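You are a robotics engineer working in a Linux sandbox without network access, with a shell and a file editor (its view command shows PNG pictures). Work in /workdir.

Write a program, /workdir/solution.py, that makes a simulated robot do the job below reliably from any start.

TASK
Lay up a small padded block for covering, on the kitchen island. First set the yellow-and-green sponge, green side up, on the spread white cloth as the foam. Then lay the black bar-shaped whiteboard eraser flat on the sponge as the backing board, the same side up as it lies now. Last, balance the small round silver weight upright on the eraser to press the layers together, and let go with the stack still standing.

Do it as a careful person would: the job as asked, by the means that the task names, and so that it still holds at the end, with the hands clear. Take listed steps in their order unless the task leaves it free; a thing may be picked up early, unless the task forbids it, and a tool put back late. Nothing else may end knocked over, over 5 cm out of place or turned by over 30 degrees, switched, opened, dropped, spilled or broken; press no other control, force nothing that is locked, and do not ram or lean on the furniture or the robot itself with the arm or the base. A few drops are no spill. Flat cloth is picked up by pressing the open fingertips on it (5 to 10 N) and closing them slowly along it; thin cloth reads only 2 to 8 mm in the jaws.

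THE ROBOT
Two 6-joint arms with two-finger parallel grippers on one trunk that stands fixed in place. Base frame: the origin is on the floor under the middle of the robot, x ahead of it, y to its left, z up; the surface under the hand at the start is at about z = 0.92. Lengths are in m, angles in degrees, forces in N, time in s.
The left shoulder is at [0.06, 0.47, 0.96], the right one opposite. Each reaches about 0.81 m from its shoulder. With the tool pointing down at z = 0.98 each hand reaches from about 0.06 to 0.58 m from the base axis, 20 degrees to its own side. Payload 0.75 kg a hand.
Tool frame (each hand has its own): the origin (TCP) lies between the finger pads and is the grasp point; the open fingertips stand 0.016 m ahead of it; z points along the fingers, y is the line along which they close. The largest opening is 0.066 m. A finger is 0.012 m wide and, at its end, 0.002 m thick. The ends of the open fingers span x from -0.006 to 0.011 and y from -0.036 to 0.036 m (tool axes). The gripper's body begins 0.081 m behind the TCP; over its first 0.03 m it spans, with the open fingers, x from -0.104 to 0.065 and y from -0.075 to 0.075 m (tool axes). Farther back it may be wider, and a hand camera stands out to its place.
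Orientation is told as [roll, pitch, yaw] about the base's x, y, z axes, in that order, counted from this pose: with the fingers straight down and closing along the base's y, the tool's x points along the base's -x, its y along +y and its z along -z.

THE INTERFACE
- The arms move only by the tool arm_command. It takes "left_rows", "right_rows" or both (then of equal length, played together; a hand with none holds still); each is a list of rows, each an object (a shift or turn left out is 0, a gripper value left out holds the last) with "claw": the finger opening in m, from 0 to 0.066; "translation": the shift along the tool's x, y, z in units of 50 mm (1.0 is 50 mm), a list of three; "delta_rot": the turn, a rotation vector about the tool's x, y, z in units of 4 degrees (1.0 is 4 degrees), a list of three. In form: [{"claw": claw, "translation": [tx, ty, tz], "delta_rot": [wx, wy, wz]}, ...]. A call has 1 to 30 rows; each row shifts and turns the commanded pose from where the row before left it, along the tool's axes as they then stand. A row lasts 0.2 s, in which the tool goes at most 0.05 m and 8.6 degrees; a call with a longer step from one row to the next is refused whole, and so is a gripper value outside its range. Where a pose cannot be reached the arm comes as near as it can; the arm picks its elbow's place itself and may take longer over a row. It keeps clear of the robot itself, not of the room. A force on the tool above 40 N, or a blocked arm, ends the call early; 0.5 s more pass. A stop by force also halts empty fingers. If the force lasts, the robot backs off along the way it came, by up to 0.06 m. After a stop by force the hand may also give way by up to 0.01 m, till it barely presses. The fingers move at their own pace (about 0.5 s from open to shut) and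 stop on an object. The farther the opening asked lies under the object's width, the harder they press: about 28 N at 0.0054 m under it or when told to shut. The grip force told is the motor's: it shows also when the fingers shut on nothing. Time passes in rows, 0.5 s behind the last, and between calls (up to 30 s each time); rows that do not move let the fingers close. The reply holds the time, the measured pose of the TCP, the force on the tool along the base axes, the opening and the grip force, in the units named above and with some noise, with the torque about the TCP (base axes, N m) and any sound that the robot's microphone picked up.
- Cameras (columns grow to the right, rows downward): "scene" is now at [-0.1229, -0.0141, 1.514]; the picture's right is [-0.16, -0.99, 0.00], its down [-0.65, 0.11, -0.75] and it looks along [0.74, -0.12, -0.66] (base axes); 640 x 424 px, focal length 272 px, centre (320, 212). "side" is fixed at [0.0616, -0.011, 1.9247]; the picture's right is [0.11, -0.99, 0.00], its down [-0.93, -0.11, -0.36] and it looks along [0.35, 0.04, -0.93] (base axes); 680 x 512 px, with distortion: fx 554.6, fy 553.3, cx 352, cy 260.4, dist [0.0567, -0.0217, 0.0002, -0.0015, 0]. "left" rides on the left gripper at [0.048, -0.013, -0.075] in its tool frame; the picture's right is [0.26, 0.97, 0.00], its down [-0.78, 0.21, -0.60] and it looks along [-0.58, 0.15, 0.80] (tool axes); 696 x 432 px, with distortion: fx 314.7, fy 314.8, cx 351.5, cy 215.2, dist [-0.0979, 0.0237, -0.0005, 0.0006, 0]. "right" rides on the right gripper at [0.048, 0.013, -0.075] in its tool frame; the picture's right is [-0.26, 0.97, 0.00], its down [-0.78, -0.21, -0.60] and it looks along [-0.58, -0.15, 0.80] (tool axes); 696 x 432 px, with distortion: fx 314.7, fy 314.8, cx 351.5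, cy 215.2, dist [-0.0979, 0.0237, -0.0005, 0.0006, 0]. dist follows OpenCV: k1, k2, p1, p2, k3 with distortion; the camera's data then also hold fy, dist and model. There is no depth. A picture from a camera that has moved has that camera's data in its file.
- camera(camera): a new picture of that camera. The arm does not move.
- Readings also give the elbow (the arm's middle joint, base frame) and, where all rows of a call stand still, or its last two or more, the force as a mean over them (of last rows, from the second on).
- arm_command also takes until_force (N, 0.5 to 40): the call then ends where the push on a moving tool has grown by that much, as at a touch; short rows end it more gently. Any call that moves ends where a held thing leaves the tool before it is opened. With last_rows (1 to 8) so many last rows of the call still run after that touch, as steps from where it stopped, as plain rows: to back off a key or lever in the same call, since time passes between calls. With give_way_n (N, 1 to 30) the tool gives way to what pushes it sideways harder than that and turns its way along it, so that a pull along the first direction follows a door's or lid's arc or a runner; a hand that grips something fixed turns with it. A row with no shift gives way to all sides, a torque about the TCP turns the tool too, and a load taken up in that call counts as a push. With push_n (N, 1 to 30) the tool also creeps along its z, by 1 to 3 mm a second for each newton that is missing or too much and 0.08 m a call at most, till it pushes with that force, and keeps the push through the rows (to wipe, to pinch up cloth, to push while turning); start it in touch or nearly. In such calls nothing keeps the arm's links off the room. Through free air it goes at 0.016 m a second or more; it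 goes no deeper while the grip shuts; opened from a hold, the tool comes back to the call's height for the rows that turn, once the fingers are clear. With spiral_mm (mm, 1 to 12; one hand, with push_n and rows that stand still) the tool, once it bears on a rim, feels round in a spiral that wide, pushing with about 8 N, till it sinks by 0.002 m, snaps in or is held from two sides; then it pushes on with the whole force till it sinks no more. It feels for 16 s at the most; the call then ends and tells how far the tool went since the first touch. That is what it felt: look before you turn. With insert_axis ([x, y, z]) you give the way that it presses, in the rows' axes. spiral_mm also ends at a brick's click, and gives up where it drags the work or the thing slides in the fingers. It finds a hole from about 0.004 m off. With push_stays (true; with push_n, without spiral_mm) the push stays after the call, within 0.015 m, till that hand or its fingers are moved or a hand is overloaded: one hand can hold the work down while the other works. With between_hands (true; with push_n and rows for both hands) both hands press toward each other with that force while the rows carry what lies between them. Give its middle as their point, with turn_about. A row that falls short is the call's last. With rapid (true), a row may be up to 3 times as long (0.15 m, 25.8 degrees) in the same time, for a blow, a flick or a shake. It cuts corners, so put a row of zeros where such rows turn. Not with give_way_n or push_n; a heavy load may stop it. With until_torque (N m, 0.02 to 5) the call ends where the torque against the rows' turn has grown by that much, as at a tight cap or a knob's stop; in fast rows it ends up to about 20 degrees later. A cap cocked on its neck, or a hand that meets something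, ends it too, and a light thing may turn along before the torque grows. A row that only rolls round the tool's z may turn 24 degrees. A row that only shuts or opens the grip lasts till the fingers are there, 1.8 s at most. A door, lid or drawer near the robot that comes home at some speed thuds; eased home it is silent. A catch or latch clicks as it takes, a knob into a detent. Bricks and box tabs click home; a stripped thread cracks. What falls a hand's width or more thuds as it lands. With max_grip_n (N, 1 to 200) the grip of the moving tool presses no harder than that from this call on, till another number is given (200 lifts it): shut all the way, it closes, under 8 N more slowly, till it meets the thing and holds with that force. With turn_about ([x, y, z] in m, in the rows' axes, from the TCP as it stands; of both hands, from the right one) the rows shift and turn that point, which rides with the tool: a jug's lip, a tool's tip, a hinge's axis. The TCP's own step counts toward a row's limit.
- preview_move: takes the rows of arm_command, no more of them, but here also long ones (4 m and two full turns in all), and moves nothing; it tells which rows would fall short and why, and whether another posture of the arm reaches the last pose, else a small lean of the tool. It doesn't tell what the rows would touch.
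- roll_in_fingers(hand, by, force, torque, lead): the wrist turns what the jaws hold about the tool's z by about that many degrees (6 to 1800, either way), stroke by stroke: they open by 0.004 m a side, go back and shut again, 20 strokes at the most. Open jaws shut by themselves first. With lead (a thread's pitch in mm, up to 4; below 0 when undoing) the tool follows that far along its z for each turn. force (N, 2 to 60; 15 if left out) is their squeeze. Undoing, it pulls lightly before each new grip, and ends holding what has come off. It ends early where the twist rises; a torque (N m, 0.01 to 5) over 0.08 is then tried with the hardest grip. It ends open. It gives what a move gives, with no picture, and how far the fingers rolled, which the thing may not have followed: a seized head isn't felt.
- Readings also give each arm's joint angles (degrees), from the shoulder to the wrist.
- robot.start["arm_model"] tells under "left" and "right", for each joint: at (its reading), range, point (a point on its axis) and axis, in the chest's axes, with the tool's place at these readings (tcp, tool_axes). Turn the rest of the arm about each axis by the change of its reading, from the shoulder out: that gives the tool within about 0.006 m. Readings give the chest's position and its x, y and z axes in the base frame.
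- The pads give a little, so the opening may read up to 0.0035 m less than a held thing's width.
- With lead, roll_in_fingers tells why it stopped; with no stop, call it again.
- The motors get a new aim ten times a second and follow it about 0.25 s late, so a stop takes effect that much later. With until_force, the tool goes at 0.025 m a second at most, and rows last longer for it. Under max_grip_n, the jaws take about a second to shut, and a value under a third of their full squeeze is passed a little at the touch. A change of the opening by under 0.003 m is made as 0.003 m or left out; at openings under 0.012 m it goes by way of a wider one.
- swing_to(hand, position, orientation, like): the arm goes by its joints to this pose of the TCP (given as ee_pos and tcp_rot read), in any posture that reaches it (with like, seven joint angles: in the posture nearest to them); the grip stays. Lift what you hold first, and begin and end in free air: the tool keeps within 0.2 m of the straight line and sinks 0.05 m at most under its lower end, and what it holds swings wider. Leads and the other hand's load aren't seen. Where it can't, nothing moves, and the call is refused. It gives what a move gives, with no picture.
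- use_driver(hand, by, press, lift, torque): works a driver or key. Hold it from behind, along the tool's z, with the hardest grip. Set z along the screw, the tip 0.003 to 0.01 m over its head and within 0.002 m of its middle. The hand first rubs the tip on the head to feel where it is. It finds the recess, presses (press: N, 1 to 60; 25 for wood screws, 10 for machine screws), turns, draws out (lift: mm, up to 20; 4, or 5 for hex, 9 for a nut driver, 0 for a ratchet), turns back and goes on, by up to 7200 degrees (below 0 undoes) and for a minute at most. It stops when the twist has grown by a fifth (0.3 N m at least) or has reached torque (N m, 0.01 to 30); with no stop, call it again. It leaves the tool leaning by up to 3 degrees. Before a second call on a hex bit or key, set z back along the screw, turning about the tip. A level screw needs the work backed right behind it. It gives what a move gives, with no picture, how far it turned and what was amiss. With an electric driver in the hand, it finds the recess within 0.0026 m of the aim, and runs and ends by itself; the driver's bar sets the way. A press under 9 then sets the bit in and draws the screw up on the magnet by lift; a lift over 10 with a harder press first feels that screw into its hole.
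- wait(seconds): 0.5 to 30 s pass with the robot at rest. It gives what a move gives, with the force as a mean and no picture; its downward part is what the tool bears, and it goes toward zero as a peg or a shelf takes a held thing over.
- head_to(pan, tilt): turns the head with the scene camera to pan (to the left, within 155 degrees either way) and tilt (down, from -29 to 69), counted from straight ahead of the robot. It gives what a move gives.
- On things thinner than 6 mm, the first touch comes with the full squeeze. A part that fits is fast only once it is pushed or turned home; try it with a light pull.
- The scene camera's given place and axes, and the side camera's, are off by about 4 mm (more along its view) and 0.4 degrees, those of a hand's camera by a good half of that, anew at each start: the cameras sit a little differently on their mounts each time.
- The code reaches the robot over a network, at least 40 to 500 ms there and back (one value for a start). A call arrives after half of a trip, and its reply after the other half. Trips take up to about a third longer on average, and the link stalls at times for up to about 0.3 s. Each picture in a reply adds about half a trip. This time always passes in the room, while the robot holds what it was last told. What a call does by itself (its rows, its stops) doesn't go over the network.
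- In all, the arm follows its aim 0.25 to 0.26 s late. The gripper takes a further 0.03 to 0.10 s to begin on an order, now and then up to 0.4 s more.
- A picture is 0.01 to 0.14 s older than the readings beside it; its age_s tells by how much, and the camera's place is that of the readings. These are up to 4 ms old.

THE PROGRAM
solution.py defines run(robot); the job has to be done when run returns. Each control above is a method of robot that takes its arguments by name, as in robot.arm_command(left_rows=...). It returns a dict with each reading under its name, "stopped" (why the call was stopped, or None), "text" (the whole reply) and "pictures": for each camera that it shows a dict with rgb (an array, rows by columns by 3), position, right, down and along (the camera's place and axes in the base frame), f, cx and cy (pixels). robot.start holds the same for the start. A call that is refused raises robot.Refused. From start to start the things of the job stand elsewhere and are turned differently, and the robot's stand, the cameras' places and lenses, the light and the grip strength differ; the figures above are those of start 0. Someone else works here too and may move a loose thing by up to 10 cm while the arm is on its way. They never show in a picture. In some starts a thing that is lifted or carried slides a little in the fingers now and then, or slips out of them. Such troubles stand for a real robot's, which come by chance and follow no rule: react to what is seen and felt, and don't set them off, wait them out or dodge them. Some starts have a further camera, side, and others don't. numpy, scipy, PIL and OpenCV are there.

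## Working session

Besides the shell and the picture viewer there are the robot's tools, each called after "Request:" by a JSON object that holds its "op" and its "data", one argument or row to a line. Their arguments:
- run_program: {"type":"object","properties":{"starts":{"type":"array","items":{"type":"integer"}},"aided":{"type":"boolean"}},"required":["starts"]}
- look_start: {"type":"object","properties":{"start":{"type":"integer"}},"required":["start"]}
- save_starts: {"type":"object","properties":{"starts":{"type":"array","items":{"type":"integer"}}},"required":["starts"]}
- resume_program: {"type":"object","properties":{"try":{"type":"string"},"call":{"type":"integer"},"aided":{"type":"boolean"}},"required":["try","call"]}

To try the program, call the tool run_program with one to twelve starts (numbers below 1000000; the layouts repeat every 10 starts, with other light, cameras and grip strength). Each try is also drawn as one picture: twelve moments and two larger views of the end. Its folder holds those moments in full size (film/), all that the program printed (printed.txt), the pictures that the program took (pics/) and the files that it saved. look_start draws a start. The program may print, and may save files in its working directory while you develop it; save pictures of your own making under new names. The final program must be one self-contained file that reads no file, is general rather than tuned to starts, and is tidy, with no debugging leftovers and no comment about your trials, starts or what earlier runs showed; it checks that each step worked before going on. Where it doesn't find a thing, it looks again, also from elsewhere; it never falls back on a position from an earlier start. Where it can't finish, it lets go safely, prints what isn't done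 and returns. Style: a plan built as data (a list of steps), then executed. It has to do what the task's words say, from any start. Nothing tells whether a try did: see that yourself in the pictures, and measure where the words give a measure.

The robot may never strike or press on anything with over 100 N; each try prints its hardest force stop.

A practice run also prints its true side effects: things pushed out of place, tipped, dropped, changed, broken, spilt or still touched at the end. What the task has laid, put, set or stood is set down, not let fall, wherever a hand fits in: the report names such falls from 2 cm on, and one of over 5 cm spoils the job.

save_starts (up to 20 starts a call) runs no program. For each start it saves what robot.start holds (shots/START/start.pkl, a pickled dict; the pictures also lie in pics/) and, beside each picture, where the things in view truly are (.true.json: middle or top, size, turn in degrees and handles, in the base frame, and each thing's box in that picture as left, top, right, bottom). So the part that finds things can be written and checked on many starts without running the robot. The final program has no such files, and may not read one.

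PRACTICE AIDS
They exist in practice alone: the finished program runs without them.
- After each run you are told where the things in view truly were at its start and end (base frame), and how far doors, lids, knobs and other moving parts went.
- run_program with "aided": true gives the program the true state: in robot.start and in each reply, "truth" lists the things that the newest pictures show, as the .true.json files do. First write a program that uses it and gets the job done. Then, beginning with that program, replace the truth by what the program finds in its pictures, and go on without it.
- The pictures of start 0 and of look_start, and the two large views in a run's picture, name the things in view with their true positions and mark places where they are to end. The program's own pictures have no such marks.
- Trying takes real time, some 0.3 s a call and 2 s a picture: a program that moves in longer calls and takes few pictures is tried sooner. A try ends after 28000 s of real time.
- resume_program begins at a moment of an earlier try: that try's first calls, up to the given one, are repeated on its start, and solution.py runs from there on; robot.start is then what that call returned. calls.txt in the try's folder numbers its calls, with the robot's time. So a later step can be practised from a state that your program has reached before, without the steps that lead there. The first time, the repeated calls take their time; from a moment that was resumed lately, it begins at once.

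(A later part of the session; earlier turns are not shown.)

```bash
cd /workdir; cat dev/p0_head.py dev/p1_vision.py dev/p2_things.py
```

```text
"""Lay up a padded block: sponge on the cloth, eraser on the sponge, weight on the eraser.

The head camera maps the counter and finds the things.  Each hand picture is matched against the
grain of that map, which gives the hand's true pose; the joint readings only bridge short moves.
"""
import contextlib
import copy
import itertools
from dataclasses import dataclass

import cv2
import numpy as np
from scipy import ndimage
from scipy.optimize import least_squares
from scipy.spatial import ConvexHull
from scipy.spatial.transform import Rotation

TOP = 0.92  # height of the counter
UP = np.array([0.0, 0.0, 1.0])


class Trouble(Exception):
    """A move or a look did not go as planned."""


# ------------------------------------------------------------------ geometry

def turn_of(vector):
    """The rotation matrix of a rotation vector, or of each in an array."""
    return Rotation.from_rotvec(np.reshape(vector, (-1, 3))).as_matrix().reshape(*np.shape(vector), 3)


def rot_x(angle):
    return turn_of(np.multiply.outer(angle, [1.0, 0.0, 0.0]))


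def rot_y(angle):
    return turn_of(np.multiply.outer(angle, [0.0, 1.0, 0.0]))


def rot_z(angle):
    return turn_of(np.multiply.outer(angle, UP))


def vector_of(turn):
    return Rotation.from_matrix(turn).as_rotvec()


def bearing(vector):
    return np.arctan2(vector[..., 1], vector[..., 0])


def distance(a, b):
    """Distance over the counter, heights left aside."""
    return np.linalg.norm((a - b)[..., :2], axis=-1)


@dataclass(frozen=True)
class Pose:
    """A position and a rotation matrix, or matching arrays of them."""
    pos: np.ndarray
    rot: np.ndarray

    def __matmul__(self, other):
        return Pose(self.pos + (self.rot @ other.pos[..., None])[..., 0], self.rot @ other.rot)

    def __getitem__(self, index):
        return Pose(self.pos[index], self.rot[index])

    def inverse(self):
        return Pose(-self.rot.T @ self.pos, self.rot.T)

    def apply(self, points):
        return points @ self.rot.swapaxes(-1, -2) + (self.pos if self.pos.ndim == 1 else self.pos[..., None, :])

    def shifted(self, shift):
        return Pose(self.pos + shift, self.rot)

    def nudged(self, change):
        """Shifted along its own axes by the first three numbers, turned about them by the last three."""
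        return self @ Pose(change[:3], turn_of(change[3:]))

    @property
    def yaw(self):
        return bearing(self.rot[..., 0])


def standing(x, y, z, yaw=0.0):
    x, y, z, yaw = np.broadcast_arrays(x, y, z, yaw)
    return Pose(np.stack([x, y, z], -1).astype(float), rot_z(yaw))


def lattice(xs, ys, zs):
    return np.array(list(itertools.product(xs, ys, zs)), float)


# ------------------------------------------------------------------ pictures

def blur(image, sigma):
    return cv2.GaussianBlur(image.astype(np.float32), (0, 0), sigma)


def ramp(value, zero, one):
    return np.clip((value - zero) / (one - zero), 0, 1)


def pick_pixels(image, pixels, method=cv2.INTER_LINEAR):
    """The image's values at these pixels, however they are arranged."""
    flat = pixels.reshape(-1, 2).astype(np.float32)
    sheet = np.resize(flat, (len(flat) // 512 + 1, 512, 2))
    values = cv2.remap(image, sheet, None, method, borderMode=cv2.BORDER_REPLICATE)
    return values.ravel()[:len(flat)].reshape(pixels.shape[:-1])


class View:
    """A picture with its camera.  After balance(), colours count from the counter's own."""

    def __init__(self, picture):
        axes = np.array([picture["right"], picture["down"], picture["along"]]).T
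        self.camera = Pose(np.array(picture["position"], float), turn_of(vector_of(axes)))
        self.focal = np.array([picture["f"], picture.get("fy", picture["f"])])
        self.centre = np.array([picture["cx"], picture["cy"]]) - 0.5
        self.dist = picture.get("dist", np.zeros(5))
        red, green, blue = np.moveaxis(np.log(picture["rgb"].astype(np.float32) + 10), 2, 0)
        self.light = (red + green + blue) / 3
        self.green = blur(green - (red + blue) / 2, 0.7)
        self.warm = blur(red - blue, 0.7)
        self.rgb = picture['rgb'] #DEV
        self.clear = np.zeros_like(self.light)
        self.clear[2:-2, 2:-2] = 1

    def project(self, points, camera=None):
        local = (camera or self.camera).inverse().apply(points)
        depth = np.maximum(local[..., 2], 1e-4)
        x, y = np.clip(local[..., 0] / depth, -9, 9), np.clip(local[..., 1] / depth, -9, 9)
        k1, k2, p1, p2, k3 = self.dist
        r2 = np.minimum(x * x + y * y, 3.0)
        gain = 1 + r2 * (k1 + r2 * (k2 + r2 * k3))
        bent = [x * gain + 2 * p1 * x * y + p2 * (r2 + 2 * x * x),
                y * gain + 2 * p2 * x * y + p1 * (r2 + 2 * y * y)]
        return np.stack(bent, -1) * self.focal + self.centre

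    def shows(self, pixels):
        return pick_pixels(self.clear, pixels) > 0.99

    def without(self, bodies, margin=0.002):
        """The same view, less what these convex bodies cover."""
        view = copy.copy(self)
        view.clear = self.clear.copy()
        for points in bodies:
            points = points[self.camera.inverse().apply(points)[:, 2] > 0.004]
            if len(points) > 2:
                hull = cv2.convexHull(self.project(points).round().astype(np.int32))
                cv2.fillConvexPoly(view.clear, hull, 0)
                cv2.polylines(view.clear, [hull], True, 0, 1 + int(2 * margin * self.pixels_per_metre(points.mean(0))))
        return view

    def hiding(self, mask):
        """The same view, less the larger patches of this mask."""
        view = copy.copy(self)
        patches = cv2.morphologyEx(mask.astype(np.uint8), cv2.MORPH_OPEN, np.ones((5, 5), np.uint8))
        view.clear = self.clear * (cv2.dilate(patches, np.ones((3, 3), np.uint8)) == 0)
        return view

    def colour_at(self, points):
        """The typical light, green and warm of these places, or None if too few of them show."""
        pixels = self.project(points[::1 + len(points) // 20000])
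        pixels = pixels[self.shows(pixels)]
        if len(pixels) < 300:
            return None
        return [np.median(pick_pixels(channel, pixels)) for channel in (self.light, self.green, self.warm)]

    def balance(self, stone_colour):
        for channel, level in zip((self.light, self.green, self.warm), stone_colour):
            channel -= level

    def pixels_per_metre(self, point):
        return self.focal[0] / max(self.camera.inverse().apply(point)[2], 0.03)

    def find_edges(self, image, pixels, normals, span, width=3):
        """Along each normal, the offset at which the image falls the most, and by how much."""
        steps = np.arange(-span - width, span + width + 1)
        rays = pixels[:, None] + steps[:, None] * normals[:, None]
        aside = (normals[:, ::-1] * [1, -1])[:, None] * width / 2
        profiles = sum(pick_pixels(image, rays + k * aside) for k in (-1, 0, 1)) / 3
        slope = np.linspace(0.4, 1, width)
        kernel = np.concatenate([slope, [0], -slope[::-1]]) / slope.sum()
        blocked = ndimage.maximum_filter1d(~self.shows(rays), len(kernel), axis=1)
        fall = np.where(blocked, 0, ndimage.correlate1d(profiles, kernel, axis=1))[:, width:-width]
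        at = (fall * (1 - 0.3 * np.linspace(-1, 1, 2 * span + 1) ** 2))[:, 1:-1].argmax(1) + 1
        before, peak, after = (fall[np.arange(len(at)), at + k] for k in (-1, 0, 1))
        return at - span + vertex(before, peak, after), peak


def vertex(before, peak, after):
    """Where between three samples the parabola through them has its top."""
    return np.clip(0.5 * (before - after) / np.minimum(before + after - 2 * peak, -1e-9), -1, 1)


def fit_edges(view, image, outline, pose, spread, spans, least_fall, tolerance=0.0012):
    """Move a body until its outline lies on the image's edges.

    outline(pose) gives points of the body and their directions along its silhouette; spread is how
    far each of the pose's six freedoms may be off.  Returns the pose and the share of the visible
    outline that found an edge.
    """
    change, support = np.zeros(6), 0.0
    for span in spans:
        now = pose.nudged(change * spread)
        points, along = outline(now)
        pixels = view.project(now.apply(points))
        ahead = view.project(now.apply(points + 1e-4 * along)) - pixels
        normals = ahead[:, ::-1] * [1, -1] / (np.linalg.norm(ahead, axis=1, keepdims=True) + 1e-12)
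        scale = view.pixels_per_metre(now.pos)
        offsets, fall = view.find_edges(image, pixels, normals, max(2, int(span * scale)), 2 + (scale > 1200))
        good = fall > least_fall
        if good.sum() < 6:
            return pose, 0.0
        edges, slack = pixels + offsets[:, None] * normals, max(1.0, 0.15 * span * scale)

        def misses(x):
            return ((view.project(pose.nudged(x * spread).apply(points[good])) - edges[good]) * normals[good]).sum(1)

        change = least_squares(lambda x: np.append(np.arcsinh(np.arcsinh(misses(x) / slack)), x), change, max_nfev=15).x
        on_edge = np.abs(misses(change)) < max(1.5, tolerance * scale)
        support = on_edge.sum() / max(view.shows(pixels).sum(), good.sum(), 0.25 * len(points))
    return pose.nudged(change * spread), support


# ------------------------------------------------------------------ the counter

BOARD_HEIGHT = 0.045  # the cutting board with what lies on it
CELL = 0.0015
CELLS = np.stack(np.meshgrid(np.arange(0.15, 1.0, CELL), np.arange(-0.65, 0.6, CELL), TOP,
                             indexing="ij"), -1)[:, :, 0]
PLACES = CELLS[::2, ::2]  # the coarser grid on which things are sought


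def disc(radius):
    return cv2.getStructuringElement(cv2.MORPH_ELLIPSE, (2 * round(radius / CELL) + 1,) * 2)


def largest_patch(mask):
    labels, count = ndimage.label(mask)
    return labels == 1 + np.bincount(labels.ravel())[1:].argmax() if count else mask > 0


def stone_grain(view, cells):
    """The stone's speckle as seen from above, and the cells where the view shows bare stone."""
    pixels = view.project(cells)
    density = np.minimum(*(np.linalg.norm(np.gradient(pixels, axis=k), axis=-1) for k in (0, 1)))
    smooth = ramp(density, 1.5, 3.0)
    light = ((1 - smooth) * pick_pixels(view.light, pixels, cv2.INTER_CUBIC)
             + smooth * pick_pixels(blur(view.light, 1.3), pixels))
    green, warm = (blur(pick_pixels(channel, pixels), 2) for channel in (view.green, view.warm))
    bare = view.shows(pixels) & (density > 0.15) & (green > -0.024) & (green < 0.06) & (np.abs(warm) < 0.2)
    speckle = blur(light, 0.7) - blur(light, 2.2)
    speckle /= np.sqrt(blur(speckle ** 2, 3)) + 0.012
    return (speckle * cv2.erode(bare.astype(np.uint8), disc(0.003))).astype(np.float32), bare


class Counter:
    """A map of the counter from the head camera: its speckle, its outline and what stands on it."""

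    def __init__(self, view):
        ahead = CELLS[(CELLS[..., 0] > 0.3) & (np.abs(CELLS[..., 1]) < 0.2)]
        self.colour = view.colour_at(ahead[pick_pixels(view.warm, view.project(ahead)) < 0.55])
        view.balance(self.colour)
        self.grain, self.bare = stone_grain(view, CELLS)
        patch = largest_patch(cv2.morphologyEx(self.bare.astype(np.uint8), cv2.MORPH_OPEN, disc(0.012)))
        top = cv2.fillConvexPoly(np.zeros(patch.shape, np.uint8),
                                 cv2.convexHull(cv2.findNonZero(patch.astype(np.uint8))), 1)
        self.top = top > 0
        self.bare &= self.top
        self.inland = ndimage.distance_transform_edt(np.pad(self.top, 1))[1:-1, 1:-1] * CELL
        wood = (pick_pixels(view.warm, view.project(CELLS)) > 0.4).astype(np.uint8)
        wood = cv2.morphologyEx(wood, cv2.MORPH_OPEN, disc(0.045))
        self.off_board = ndimage.distance_transform_edt(wood == 0) * CELL if wood.any() else self.inland + 1

    def add(self, view):
        """Fill in the stone that was covered so far."""
        grain, bare = stone_grain(view, CELLS)
        self.grain = np.where(self.grain == 0, grain, self.grain)
        self.bare |= bare & self.top

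    @staticmethod
    def lookup(layer, points):
        index = np.round((points[..., :2] - CELLS[0, 0, :2]) / CELL).astype(int)
        return layer[np.clip(index[..., 0], 0, layer.shape[0] - 1), np.clip(index[..., 1], 0, layer.shape[1] - 1)]

    def colour_in(self, view):
        return view.colour_at(CELLS[self.bare & (distance(CELLS, view.camera.pos) < 0.4)])

    def match(self, view, reach, half=12):
        """Pairs of places: where patches of speckle seem to lie, and where the map has them."""
        near = np.argwhere(distance(CELLS[::8, ::8], view.camera.pos) < 0.33) * 8
        (top, left), (bottom, right) = near.min(0), near.max(0)
        cells = CELLS[top:bottom, left:right]
        grain, bare = stone_grain(view, cells)
        cover = cv2.blur(bare.astype(np.float32), (2 * half + 1,) * 2, borderType=cv2.BORDER_CONSTANT)
        spots = np.argwhere(cover[half:-half:9, half:-half:9] > 0.7) * 9 + half
        spots = spots[np.argsort(distance(cells[tuple(spots.T)], view.camera.pos))[:220]]
        padded = np.pad(self.grain, reach + half)[top:, left:]
        pairs = []
        for i, j in spots:
            size = 2 * (reach + half) + 1
            score = cv2.matchTemplate(padded[i:i + size, j:j + size],
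                                      grain[i - half:i + half + 1, j - half:j + half + 1], cv2.TM_CCORR)
            a, b = np.unravel_index(score.argmax(), score.shape)
            if min(a, b) > 0 and max(a, b) < 2 * reach:
                shift = [a - reach + vertex(*score[a - 1:a + 2, b]), b - reach + vertex(*score[a, b - 1:b + 2]), 0]
                pairs.append([cells[i, j], cells[i, j] + CELL * np.array(shift)])
        return np.array(pairs).reshape(-1, 2, 3)

    def register(self, view):
        """Correct the view's camera pose by the speckle; False, and no change, if it does not match."""
        guess, spread = view.camera, np.array([0.015] * 3 + [0.07] * 3)
        change = np.zeros(6)
        for reach, tolerance in ((30, 0.003), (8, 0.002), (4, 0.0015)):
            pairs = self.match(view, reach)
            agree = np.zeros(len(pairs), bool)
            if len(pairs) >= 10:
                flags = cv2.findHomography(pairs[:, 0, :2], pairs[:, 1, :2], cv2.RANSAC, tolerance, maxIters=3000)[1]
                agree = agree if flags is None else flags.ravel() > 0
            if agree.sum() < 10:
                view.camera = guess
                return False
            rays, places = view.camera.inverse().apply(pairs[agree, 0]), pairs[agree, 1]

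            def misses(x):
                camera = guess.nudged(x * spread)
                down = rays @ camera.rot.T
                hits = camera.pos + down * (TOP - camera.pos[2]) / down[:, 2:]
                return np.concatenate([(hits - places)[:, :2].ravel() / 0.0005, x])

            result = least_squares(misses, change, loss="soft_l1")
            change = result.x
            view.camera = guess.nudged(change * spread)
        close = np.linalg.norm(result.fun[:-6].reshape(-1, 2), axis=1) < 2.0
        view.quality=(int(close.sum()),len(pairs)) #DEV
        if close.sum() < max(20, 0.4 * len(pairs)) or np.abs(change).max() > 2.5:
            view.camera = guess
            return False
        return True


# ------------------------------------------------------------------ the things

# How far a thing may be off the pose that a fit starts from: along its x, y, z, and about them.
ON_THE_FLAT = (0.01, 0.01, 0.0003, 0, 0, 0.3)
ASKEW = (0.01, 0.01, 0.002, 0.05, 0.05, 0.3)
IN_THE_JAWS = (0.004, 0.0005, 0.003, 0.01, 0.1, 0.01)


def slab(length, width, low, high, corner):
    """Points of an upright slab with rounded corners."""
    angles = np.radians([quarter + part for quarter in (0, 90, 180, 270) for part in (1, 30, 60, 89)])
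    ring = np.stack([np.cos(angles), np.sin(angles)], 1)
    ring = np.sign(ring) * [length / 2 - corner, width / 2 - corner] + corner * ring
    return np.array([[x, y, z] for z in (low, high) for x, y in ring])


class Thing:
    """A thing of the job.  Its pose is that of the middle of its underside, x along its length."""
    name, size, corner = "", np.zeros(3), 0.004
    flat, plain = False, False  # too thin to be in the way; of one colour that nothing else has
    ways = np.radians([0, 180])  # turns that leave it as it was
    turns = np.radians(np.arange(0, 180, 10))  # turns that tell its poses apart
    mark_height, mark_size = 0.0, np.zeros(2)  # the patch that likeness() marks
    tolerance, least_support, least_fill, least_seen = 0.0012, 0.55, 0.6, 0.04  # for a fit to count
    least_score = 0.2  # for a guess to count
    least_slope = -1.0  # sine of the angle from above under which its outline misleads
    tip_height, inset = 0.0, 0.0  # in a grip: the fingertips over its underside, and past its axis
    sink = 0.0  # how far the hand is pushed down from there before it shuts
    shows_in_jaws = False  # whether the hand's camera can tell how it sits in the grip
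    squeeze, gaps = 0.0, (0.0, 0.0)  # the grip's force, and the openings that tell of a good hold
    holds = standing([0], 0, 0)  # where it can be gripped; the jaws close along their y
    tilts = range(-40, 66, 5)  # how far the hand may lean back from it in a grip
    rolls = (0,)  # how far the jaws may lean sideways in a grip that only brings it nearer
    slack = 0.0025  # how far off its target it may be set down
    clearance = 0.024  # how high over the counter it is carried
    sag = 0.0  # how far its free end may come to hang down when it is carried
    leeway = 0.03  # how far off the middle of the layer under it it may come to rest

    def __init__(self):
        self.pose = None
        self.ruled_out = []  # places where it seemed to be from afar, but could not be taken
        self.setbacks = 0
        self.footprint = lattice(np.linspace(-0.5, 0.5, 5), np.linspace(-0.5, 0.5, 4), [0]) * self.size

    @property
    def top(self):
        return self.pose.pos[2] + self.size[2]

    def rule_out(self):
        """Forget its pose; unless its colour is unmistakable, distrust that place from now on."""
        self.ruled_out += [] if self.plain else [self.pose.pos]
        self.pose = None

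    def hull(self, pose=None):
        return (pose or self.pose).apply(slab(*self.size[:2], 0, self.size[2], self.corner))

    def beyond(self, points):
        """How far these points lie outside its footprint."""
        local = np.abs(self.pose.inverse().apply(points)[..., :2]) - self.size[:2] / 2 + self.corner
        return np.linalg.norm(np.maximum(local, 0), axis=-1) + np.minimum(local.max(-1), 0) - self.corner

    def bears(self, points):
        """Whether something with its middle at each of these points would rest on it."""
        return self.beyond(points) < 0

    def cut_from(self, view):
        """The view less this thing."""
        return view.without([self.hull()])

    def likeness(self, view, floor=TOP):
        """For each pixel, 0 to 1: how much it looks like the thing resting at that height."""
        raise NotImplementedError

    def body(self, eye):
        """Points round the part that likeness() marks, as seen from the eye (in the thing's frame)."""
        raise NotImplementedError

    def outline(self, view, pose, count=72):
        points = self.body(pose.inverse().apply(view.camera.pos))
        local = (view.camera.inverse() @ pose).apply(points)
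        loop = points[ConvexHull(local[:, :2] / np.maximum(local[:, 2:], 0.005)).vertices]
        sides = np.roll(loop, -1, 0) - loop
        lengths = np.linalg.norm(sides, axis=1)
        marks = (np.arange(count) + 0.5) / count * lengths.sum()
        side = np.searchsorted(lengths.cumsum(), marks)
        along = sides[side] / lengths[side, None]
        return loop[side] + along * (marks - lengths.cumsum()[side] + lengths[side])[:, None], along

    def fill(self, view, likeness, pose):
        """How well the inside of the outline looks like the thing, and the share of it in view."""
        rim = self.outline(view, pose)[0]
        inside = np.concatenate([rim.mean(0) + part * (rim - rim.mean(0)) for part in (0.3, 0.5, 0.7, 0.85)])
        pixels = view.project(pose.apply(inside))
        seen = view.shows(pixels)
        return (pick_pixels(likeness, pixels)[seen].mean() if seen.any() else 0.0), seen.mean()

    def fit(self, view, pose, spread=ON_THE_FLAT, reach=0.012):
        """The thing's exact pose near this one, or None if the view does not bear it out."""
        eye = view.camera.pos - pose.pos - self.mark_height * UP
        if eye[2] < self.least_slope * np.linalg.norm(eye):
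            return None
        spread = np.array(spread) * [1, 1, 1, 1, 1, len(self.turns) > 1]
        likeness = self.likeness(view, pose.pos[2])
        pose, support = fit_edges(view, likeness, lambda at: self.outline(view, at), pose, spread,
                                  (reach, reach / 2, 0.003, 0.002), 0.25, self.tolerance)
        fill, seen = self.fill(view, likeness, pose)
        self.last=(round(float(support),2),round(float(fill),2),round(float(seen),2)); self.lastpose=pose #DEV
        return pose if support > self.least_support and fill > self.least_fill and seen > self.least_seen else None

    def fit_resting(self, view, pose):
        """Fit it as lying flat, or else as lying a little askew on a fold or on the soft sponge."""
        return self.fit(view, pose) or (self.fit(view, pose, ASKEW) if self.plain else None)

    def lingers(self, view):
        """Whether it may still be where it was, for all that this view shows."""
        fill, seen = self.fill(view, self.likeness(view, self.pose.pos[2]), self.pose)
        DEV.say('   lingers', round(float(fill), 2), seen) #DEV
        return fill > 0.55 * self.least_fill or seen < 0.04

    def doubt(self, view, cells, floor):
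        """What speaks against a blob of likeness at each cell."""
        return 0.0

    def guesses(self, view, counter, floor, allowed):
        """Likely poses at that height and at the allowed places, each with its score."""
        cells = PLACES + (floor - TOP + self.mark_height) * UP
        pixels = view.project(cells)
        rays = cells - view.camera.pos
        behind = view.camera.pos + rays * (TOP - view.camera.pos[2]) / np.minimum(rays[..., 2:], -1e-3)
        likeness = pick_pixels(self.likeness(view, floor), pixels)
        likeness *= view.shows(pixels) & counter.lookup(counter.top, behind)
        half = int(np.linalg.norm(self.mark_size) / (4 * CELL)) + 6
        x, y = np.mgrid[-half:half + 1, -half:half + 1] * 2 * CELL
        scores = []
        for turn in self.turns:
            along, across = np.cos(turn) * x + np.sin(turn) * y, np.cos(turn) * y - np.sin(turn) * x
            beyond = np.maximum(np.abs(along) - self.mark_size[0] / 2, np.abs(across) - self.mark_size[1] / 2)
            inside, around = (beyond < 0) & (beyond > -0.035), (beyond > 0.007) & (beyond < 0.017)
            scores.append(cv2.filter2D(likeness, -1, np.float32(inside / inside.sum() - around / around.sum())))
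        best = np.max(scores, 0) - self.doubt(view, cells, floor)
        best *= (counter.lookup(counter.inland, cells) > 0.008) & (cells[..., 0] < 0.8)
        peaks = np.argwhere((best == ndimage.maximum_filter(best, 15)) & (best > self.least_score) & allowed)
        self.scores=sorted([round(float(best[i,j]),2) for i,j in peaks])[::-1][:4] #DEV
        return [(best[i, j], standing(*cells[i, j, :2], floor, self.turns[np.argmax([s[i, j] for s in scores])]))
                for i, j in peaks]


class Cloth(Thing):
    """Known by its white."""
    name, size = "cloth", np.array([0.202, 0.202, 0.005])
    flat = True
    ways = np.radians([0, 90, 180, 270])
    turns = np.radians(np.arange(0, 90, 10))
    mark_height, mark_size = size[2], size[:2]
    tolerance, least_support, least_fill = 0.006, 0.33, 0.45
    cover = None  # the cells of the counter that it covers; pushed against a thing, it gives way

    def map_cover(self, view):
        pixels, beyond = view.project(CELLS + self.size[2] * UP), self.beyond(CELLS)
        white = np.where(view.shows(pixels), pick_pixels(self.likeness(view), pixels) > 0.4, beyond < 0)
        white = largest_patch(white & (beyond < 0.03)) | (beyond < -0.055)
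        self.cover = cv2.morphologyEx(white.astype(np.uint8), cv2.MORPH_CLOSE, disc(0.06)) > 0

    def bears(self, points):
        return Counter.lookup(self.cover, points)

    def cut_from(self, view):
        return view

    def likeness(self, view, floor=TOP):
        return ramp(blur(view.light, 1.0), 0.15, 0.6) * ramp(view.warm, 0.4, 0.2) * ramp(view.green, 0.06, 0.02)

    def body(self, eye):
        return slab(*self.size[:2], 0.001, self.size[2], self.corner)


class Sponge(Thing):
    """Known by its green pad.  It is as wide as the open jaws, so it is gripped across a corner."""
    name, size, corner = "sponge", np.array([0.095, 0.065, 0.031]), 0.008
    plain = True
    mark_height, mark_size = 0.028, size[:2]
    tolerance, least_slope = 0.0016, 0.25
    tip_height, inset = 0.007, 0.009
    squeeze, gaps = 6.5, (0.018, 0.050)
    holds = standing(-0.032, np.array([-0.017, 0.017]), 0, np.radians([45, -45]))
    tilts = range(0, 66, 5)  # leaning over it, the fingers would come down on its pad
    slack, sag, leeway = 0.006, 0.03, 0.035

    def cut_from(self, view):
        return view.hiding(view.green > 0.12)

    def likeness(self, view, floor=TOP):
        return ramp(view.green, 0.04, 0.2) * ramp(view.warm, 0.45, 0.15)

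    def body(self, eye):
        return slab(*self.size[:2], self.size[2] - 0.006, self.size[2] - 0.0004, self.corner)


class Eraser(Thing):
    """Known by its black."""
    name, size = "eraser", np.array([0.100, 0.030, 0.026])
    plain = True
    mark_height, mark_size = 0.016, np.array([0.104, 0.036])
    least_support = 0.68
    tip_height, inset = 0.006, 0.010
    squeeze, gaps = 25, (0.027, 0.0315)
    rolls = (-18, -9, 0, 9, 18)
    shows_in_jaws = True
    slack, leeway = 0.0035, 0.014

    def likeness(self, view, floor=TOP):
        if floor > TOP + 0.02:  # the sponge's green bleeds into its edges
            return ramp(view.green, 0.16, 0.04) * ramp(blur(view.light, 0.7), -0.2, -0.5)
        return ramp(view.green, 0.0, -0.04) * ramp(blur(view.light, 0.7), 0.0, -0.4)

    def body(self, eye):
        return np.vstack([slab(*self.size[:2], 0, self.size[2] - 0.0035, self.corner),
                          slab(*self.size[:2] - 0.005, 0, self.size[2], 0.002)])


class Weight(Thing):
    """Known by the cap of its dome, which mirrors the grey room while its wall mirrors the stone."""
    name, size, corner = "weight", np.array([0.040, 0.040, 0.027]), 0.0199
    dome_foot, dome_radii = 0.0163, np.array([0.0169, 0.0169, 0.0087])
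    ways, turns = np.radians(np.arange(0, 360, 15)), np.zeros(1)
    mark_height, mark_size = 0.022, np.array([0.026, 0.026])
    least_score, least_support, least_fill, least_seen, least_slope = 0.4, 0.57, 0.5, 0.3, 0.36
    tip_height, inset, sink = 0.001, 0.009, 0.003  # it tapers, so only the rim at its foot gives a hold
    squeeze, gaps = 28, (0.0365, 0.0398)
    clearance = 0.011  # from any higher it may tumble if it slips

    def likeness(self, view, floor=TOP):
        light = blur(view.light, 0.7)
        glint = np.ones((1 + 2 * int(view.focal[0] * 0.002 / max(view.camera.pos[2] - floor, 0.08)),) * 2, np.uint8)
        cap = ramp(cv2.morphologyEx(light, cv2.MORPH_OPEN, glint), 0.36, 0.22)
        if floor > TOP + 0.02:  # the eraser is grey as well, but darker
            cap *= ramp(light, -0.55, -0.3)
        return cap * (ramp(view.green, -0.005, -0.042) if floor < TOP + 0.003 else ramp(view.green, 0.0, -0.025))

    def body(self, eye):
        around, up = (a.ravel() for a in np.meshgrid(np.radians(np.arange(0, 360, 6)), np.radians(np.arange(0, 90, 2))))
        ball = np.stack([np.cos(around) * np.cos(up), np.sin(around) * np.cos(up), np.sin(up)], 1)
        points, normals = ball * self.dome_radii + self.dome_foot * UP, ball / self.dome_radii
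        normals /= np.linalg.norm(normals, axis=1, keepdims=True)
        rays = (points - eye) / np.linalg.norm(points - eye, axis=1, keepdims=True)
        facing = (rays * normals).sum(1)
        cap = (facing < 0) & (rays[:, 2] - 2 * facing * normals[:, 2] > -0.035)
        return points[cap] if cap.sum() > 20 else points

    def fit(self, view, pose, *args):
        """From afar the cap is too small for its edges to tell more than its blob."""
        if view.pixels_per_metre(pose.pos) > 700:
            return super().fit(view, pose, *args)
        fill, seen = self.fill(view, self.likeness(view, pose.pos[2]), pose)
        bright = (pick_pixels(view.light, view.project(pose.apply(0.6 * self.footprint))) > -0.35).mean()
        hides_eraser = pose.pos[2] < TOP + 0.05 or bright > 0.12
        self.last=(round(float(fill),2),round(float(bright),2)); self.lastpose=pose #DEV
        return pose if fill > 0.52 and seen > 0.5 and hides_eraser else None

    def doubt(self, view, cells, floor):
        """A lamp's glare is grey as well, but its surroundings are bright where the weight's are shaded."""
        if floor > TOP + 0.003:
            return 0.0
        light = pick_pixels(view.light, view.project(cells))
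        x, y = np.mgrid[-10:11, -10:11] * 2 * CELL
        ring = ((np.hypot(x, y) > 0.018) & (np.hypot(x, y) < 0.028)).astype(np.float32)
        glare = cv2.filter2D(light, -1, ring / ring.sum()) - cv2.blur(light, (35, 35))
        return 1.5 * np.maximum(glare, -0.1) + ramp(blur(light, 3), -0.3, -0.6)
```

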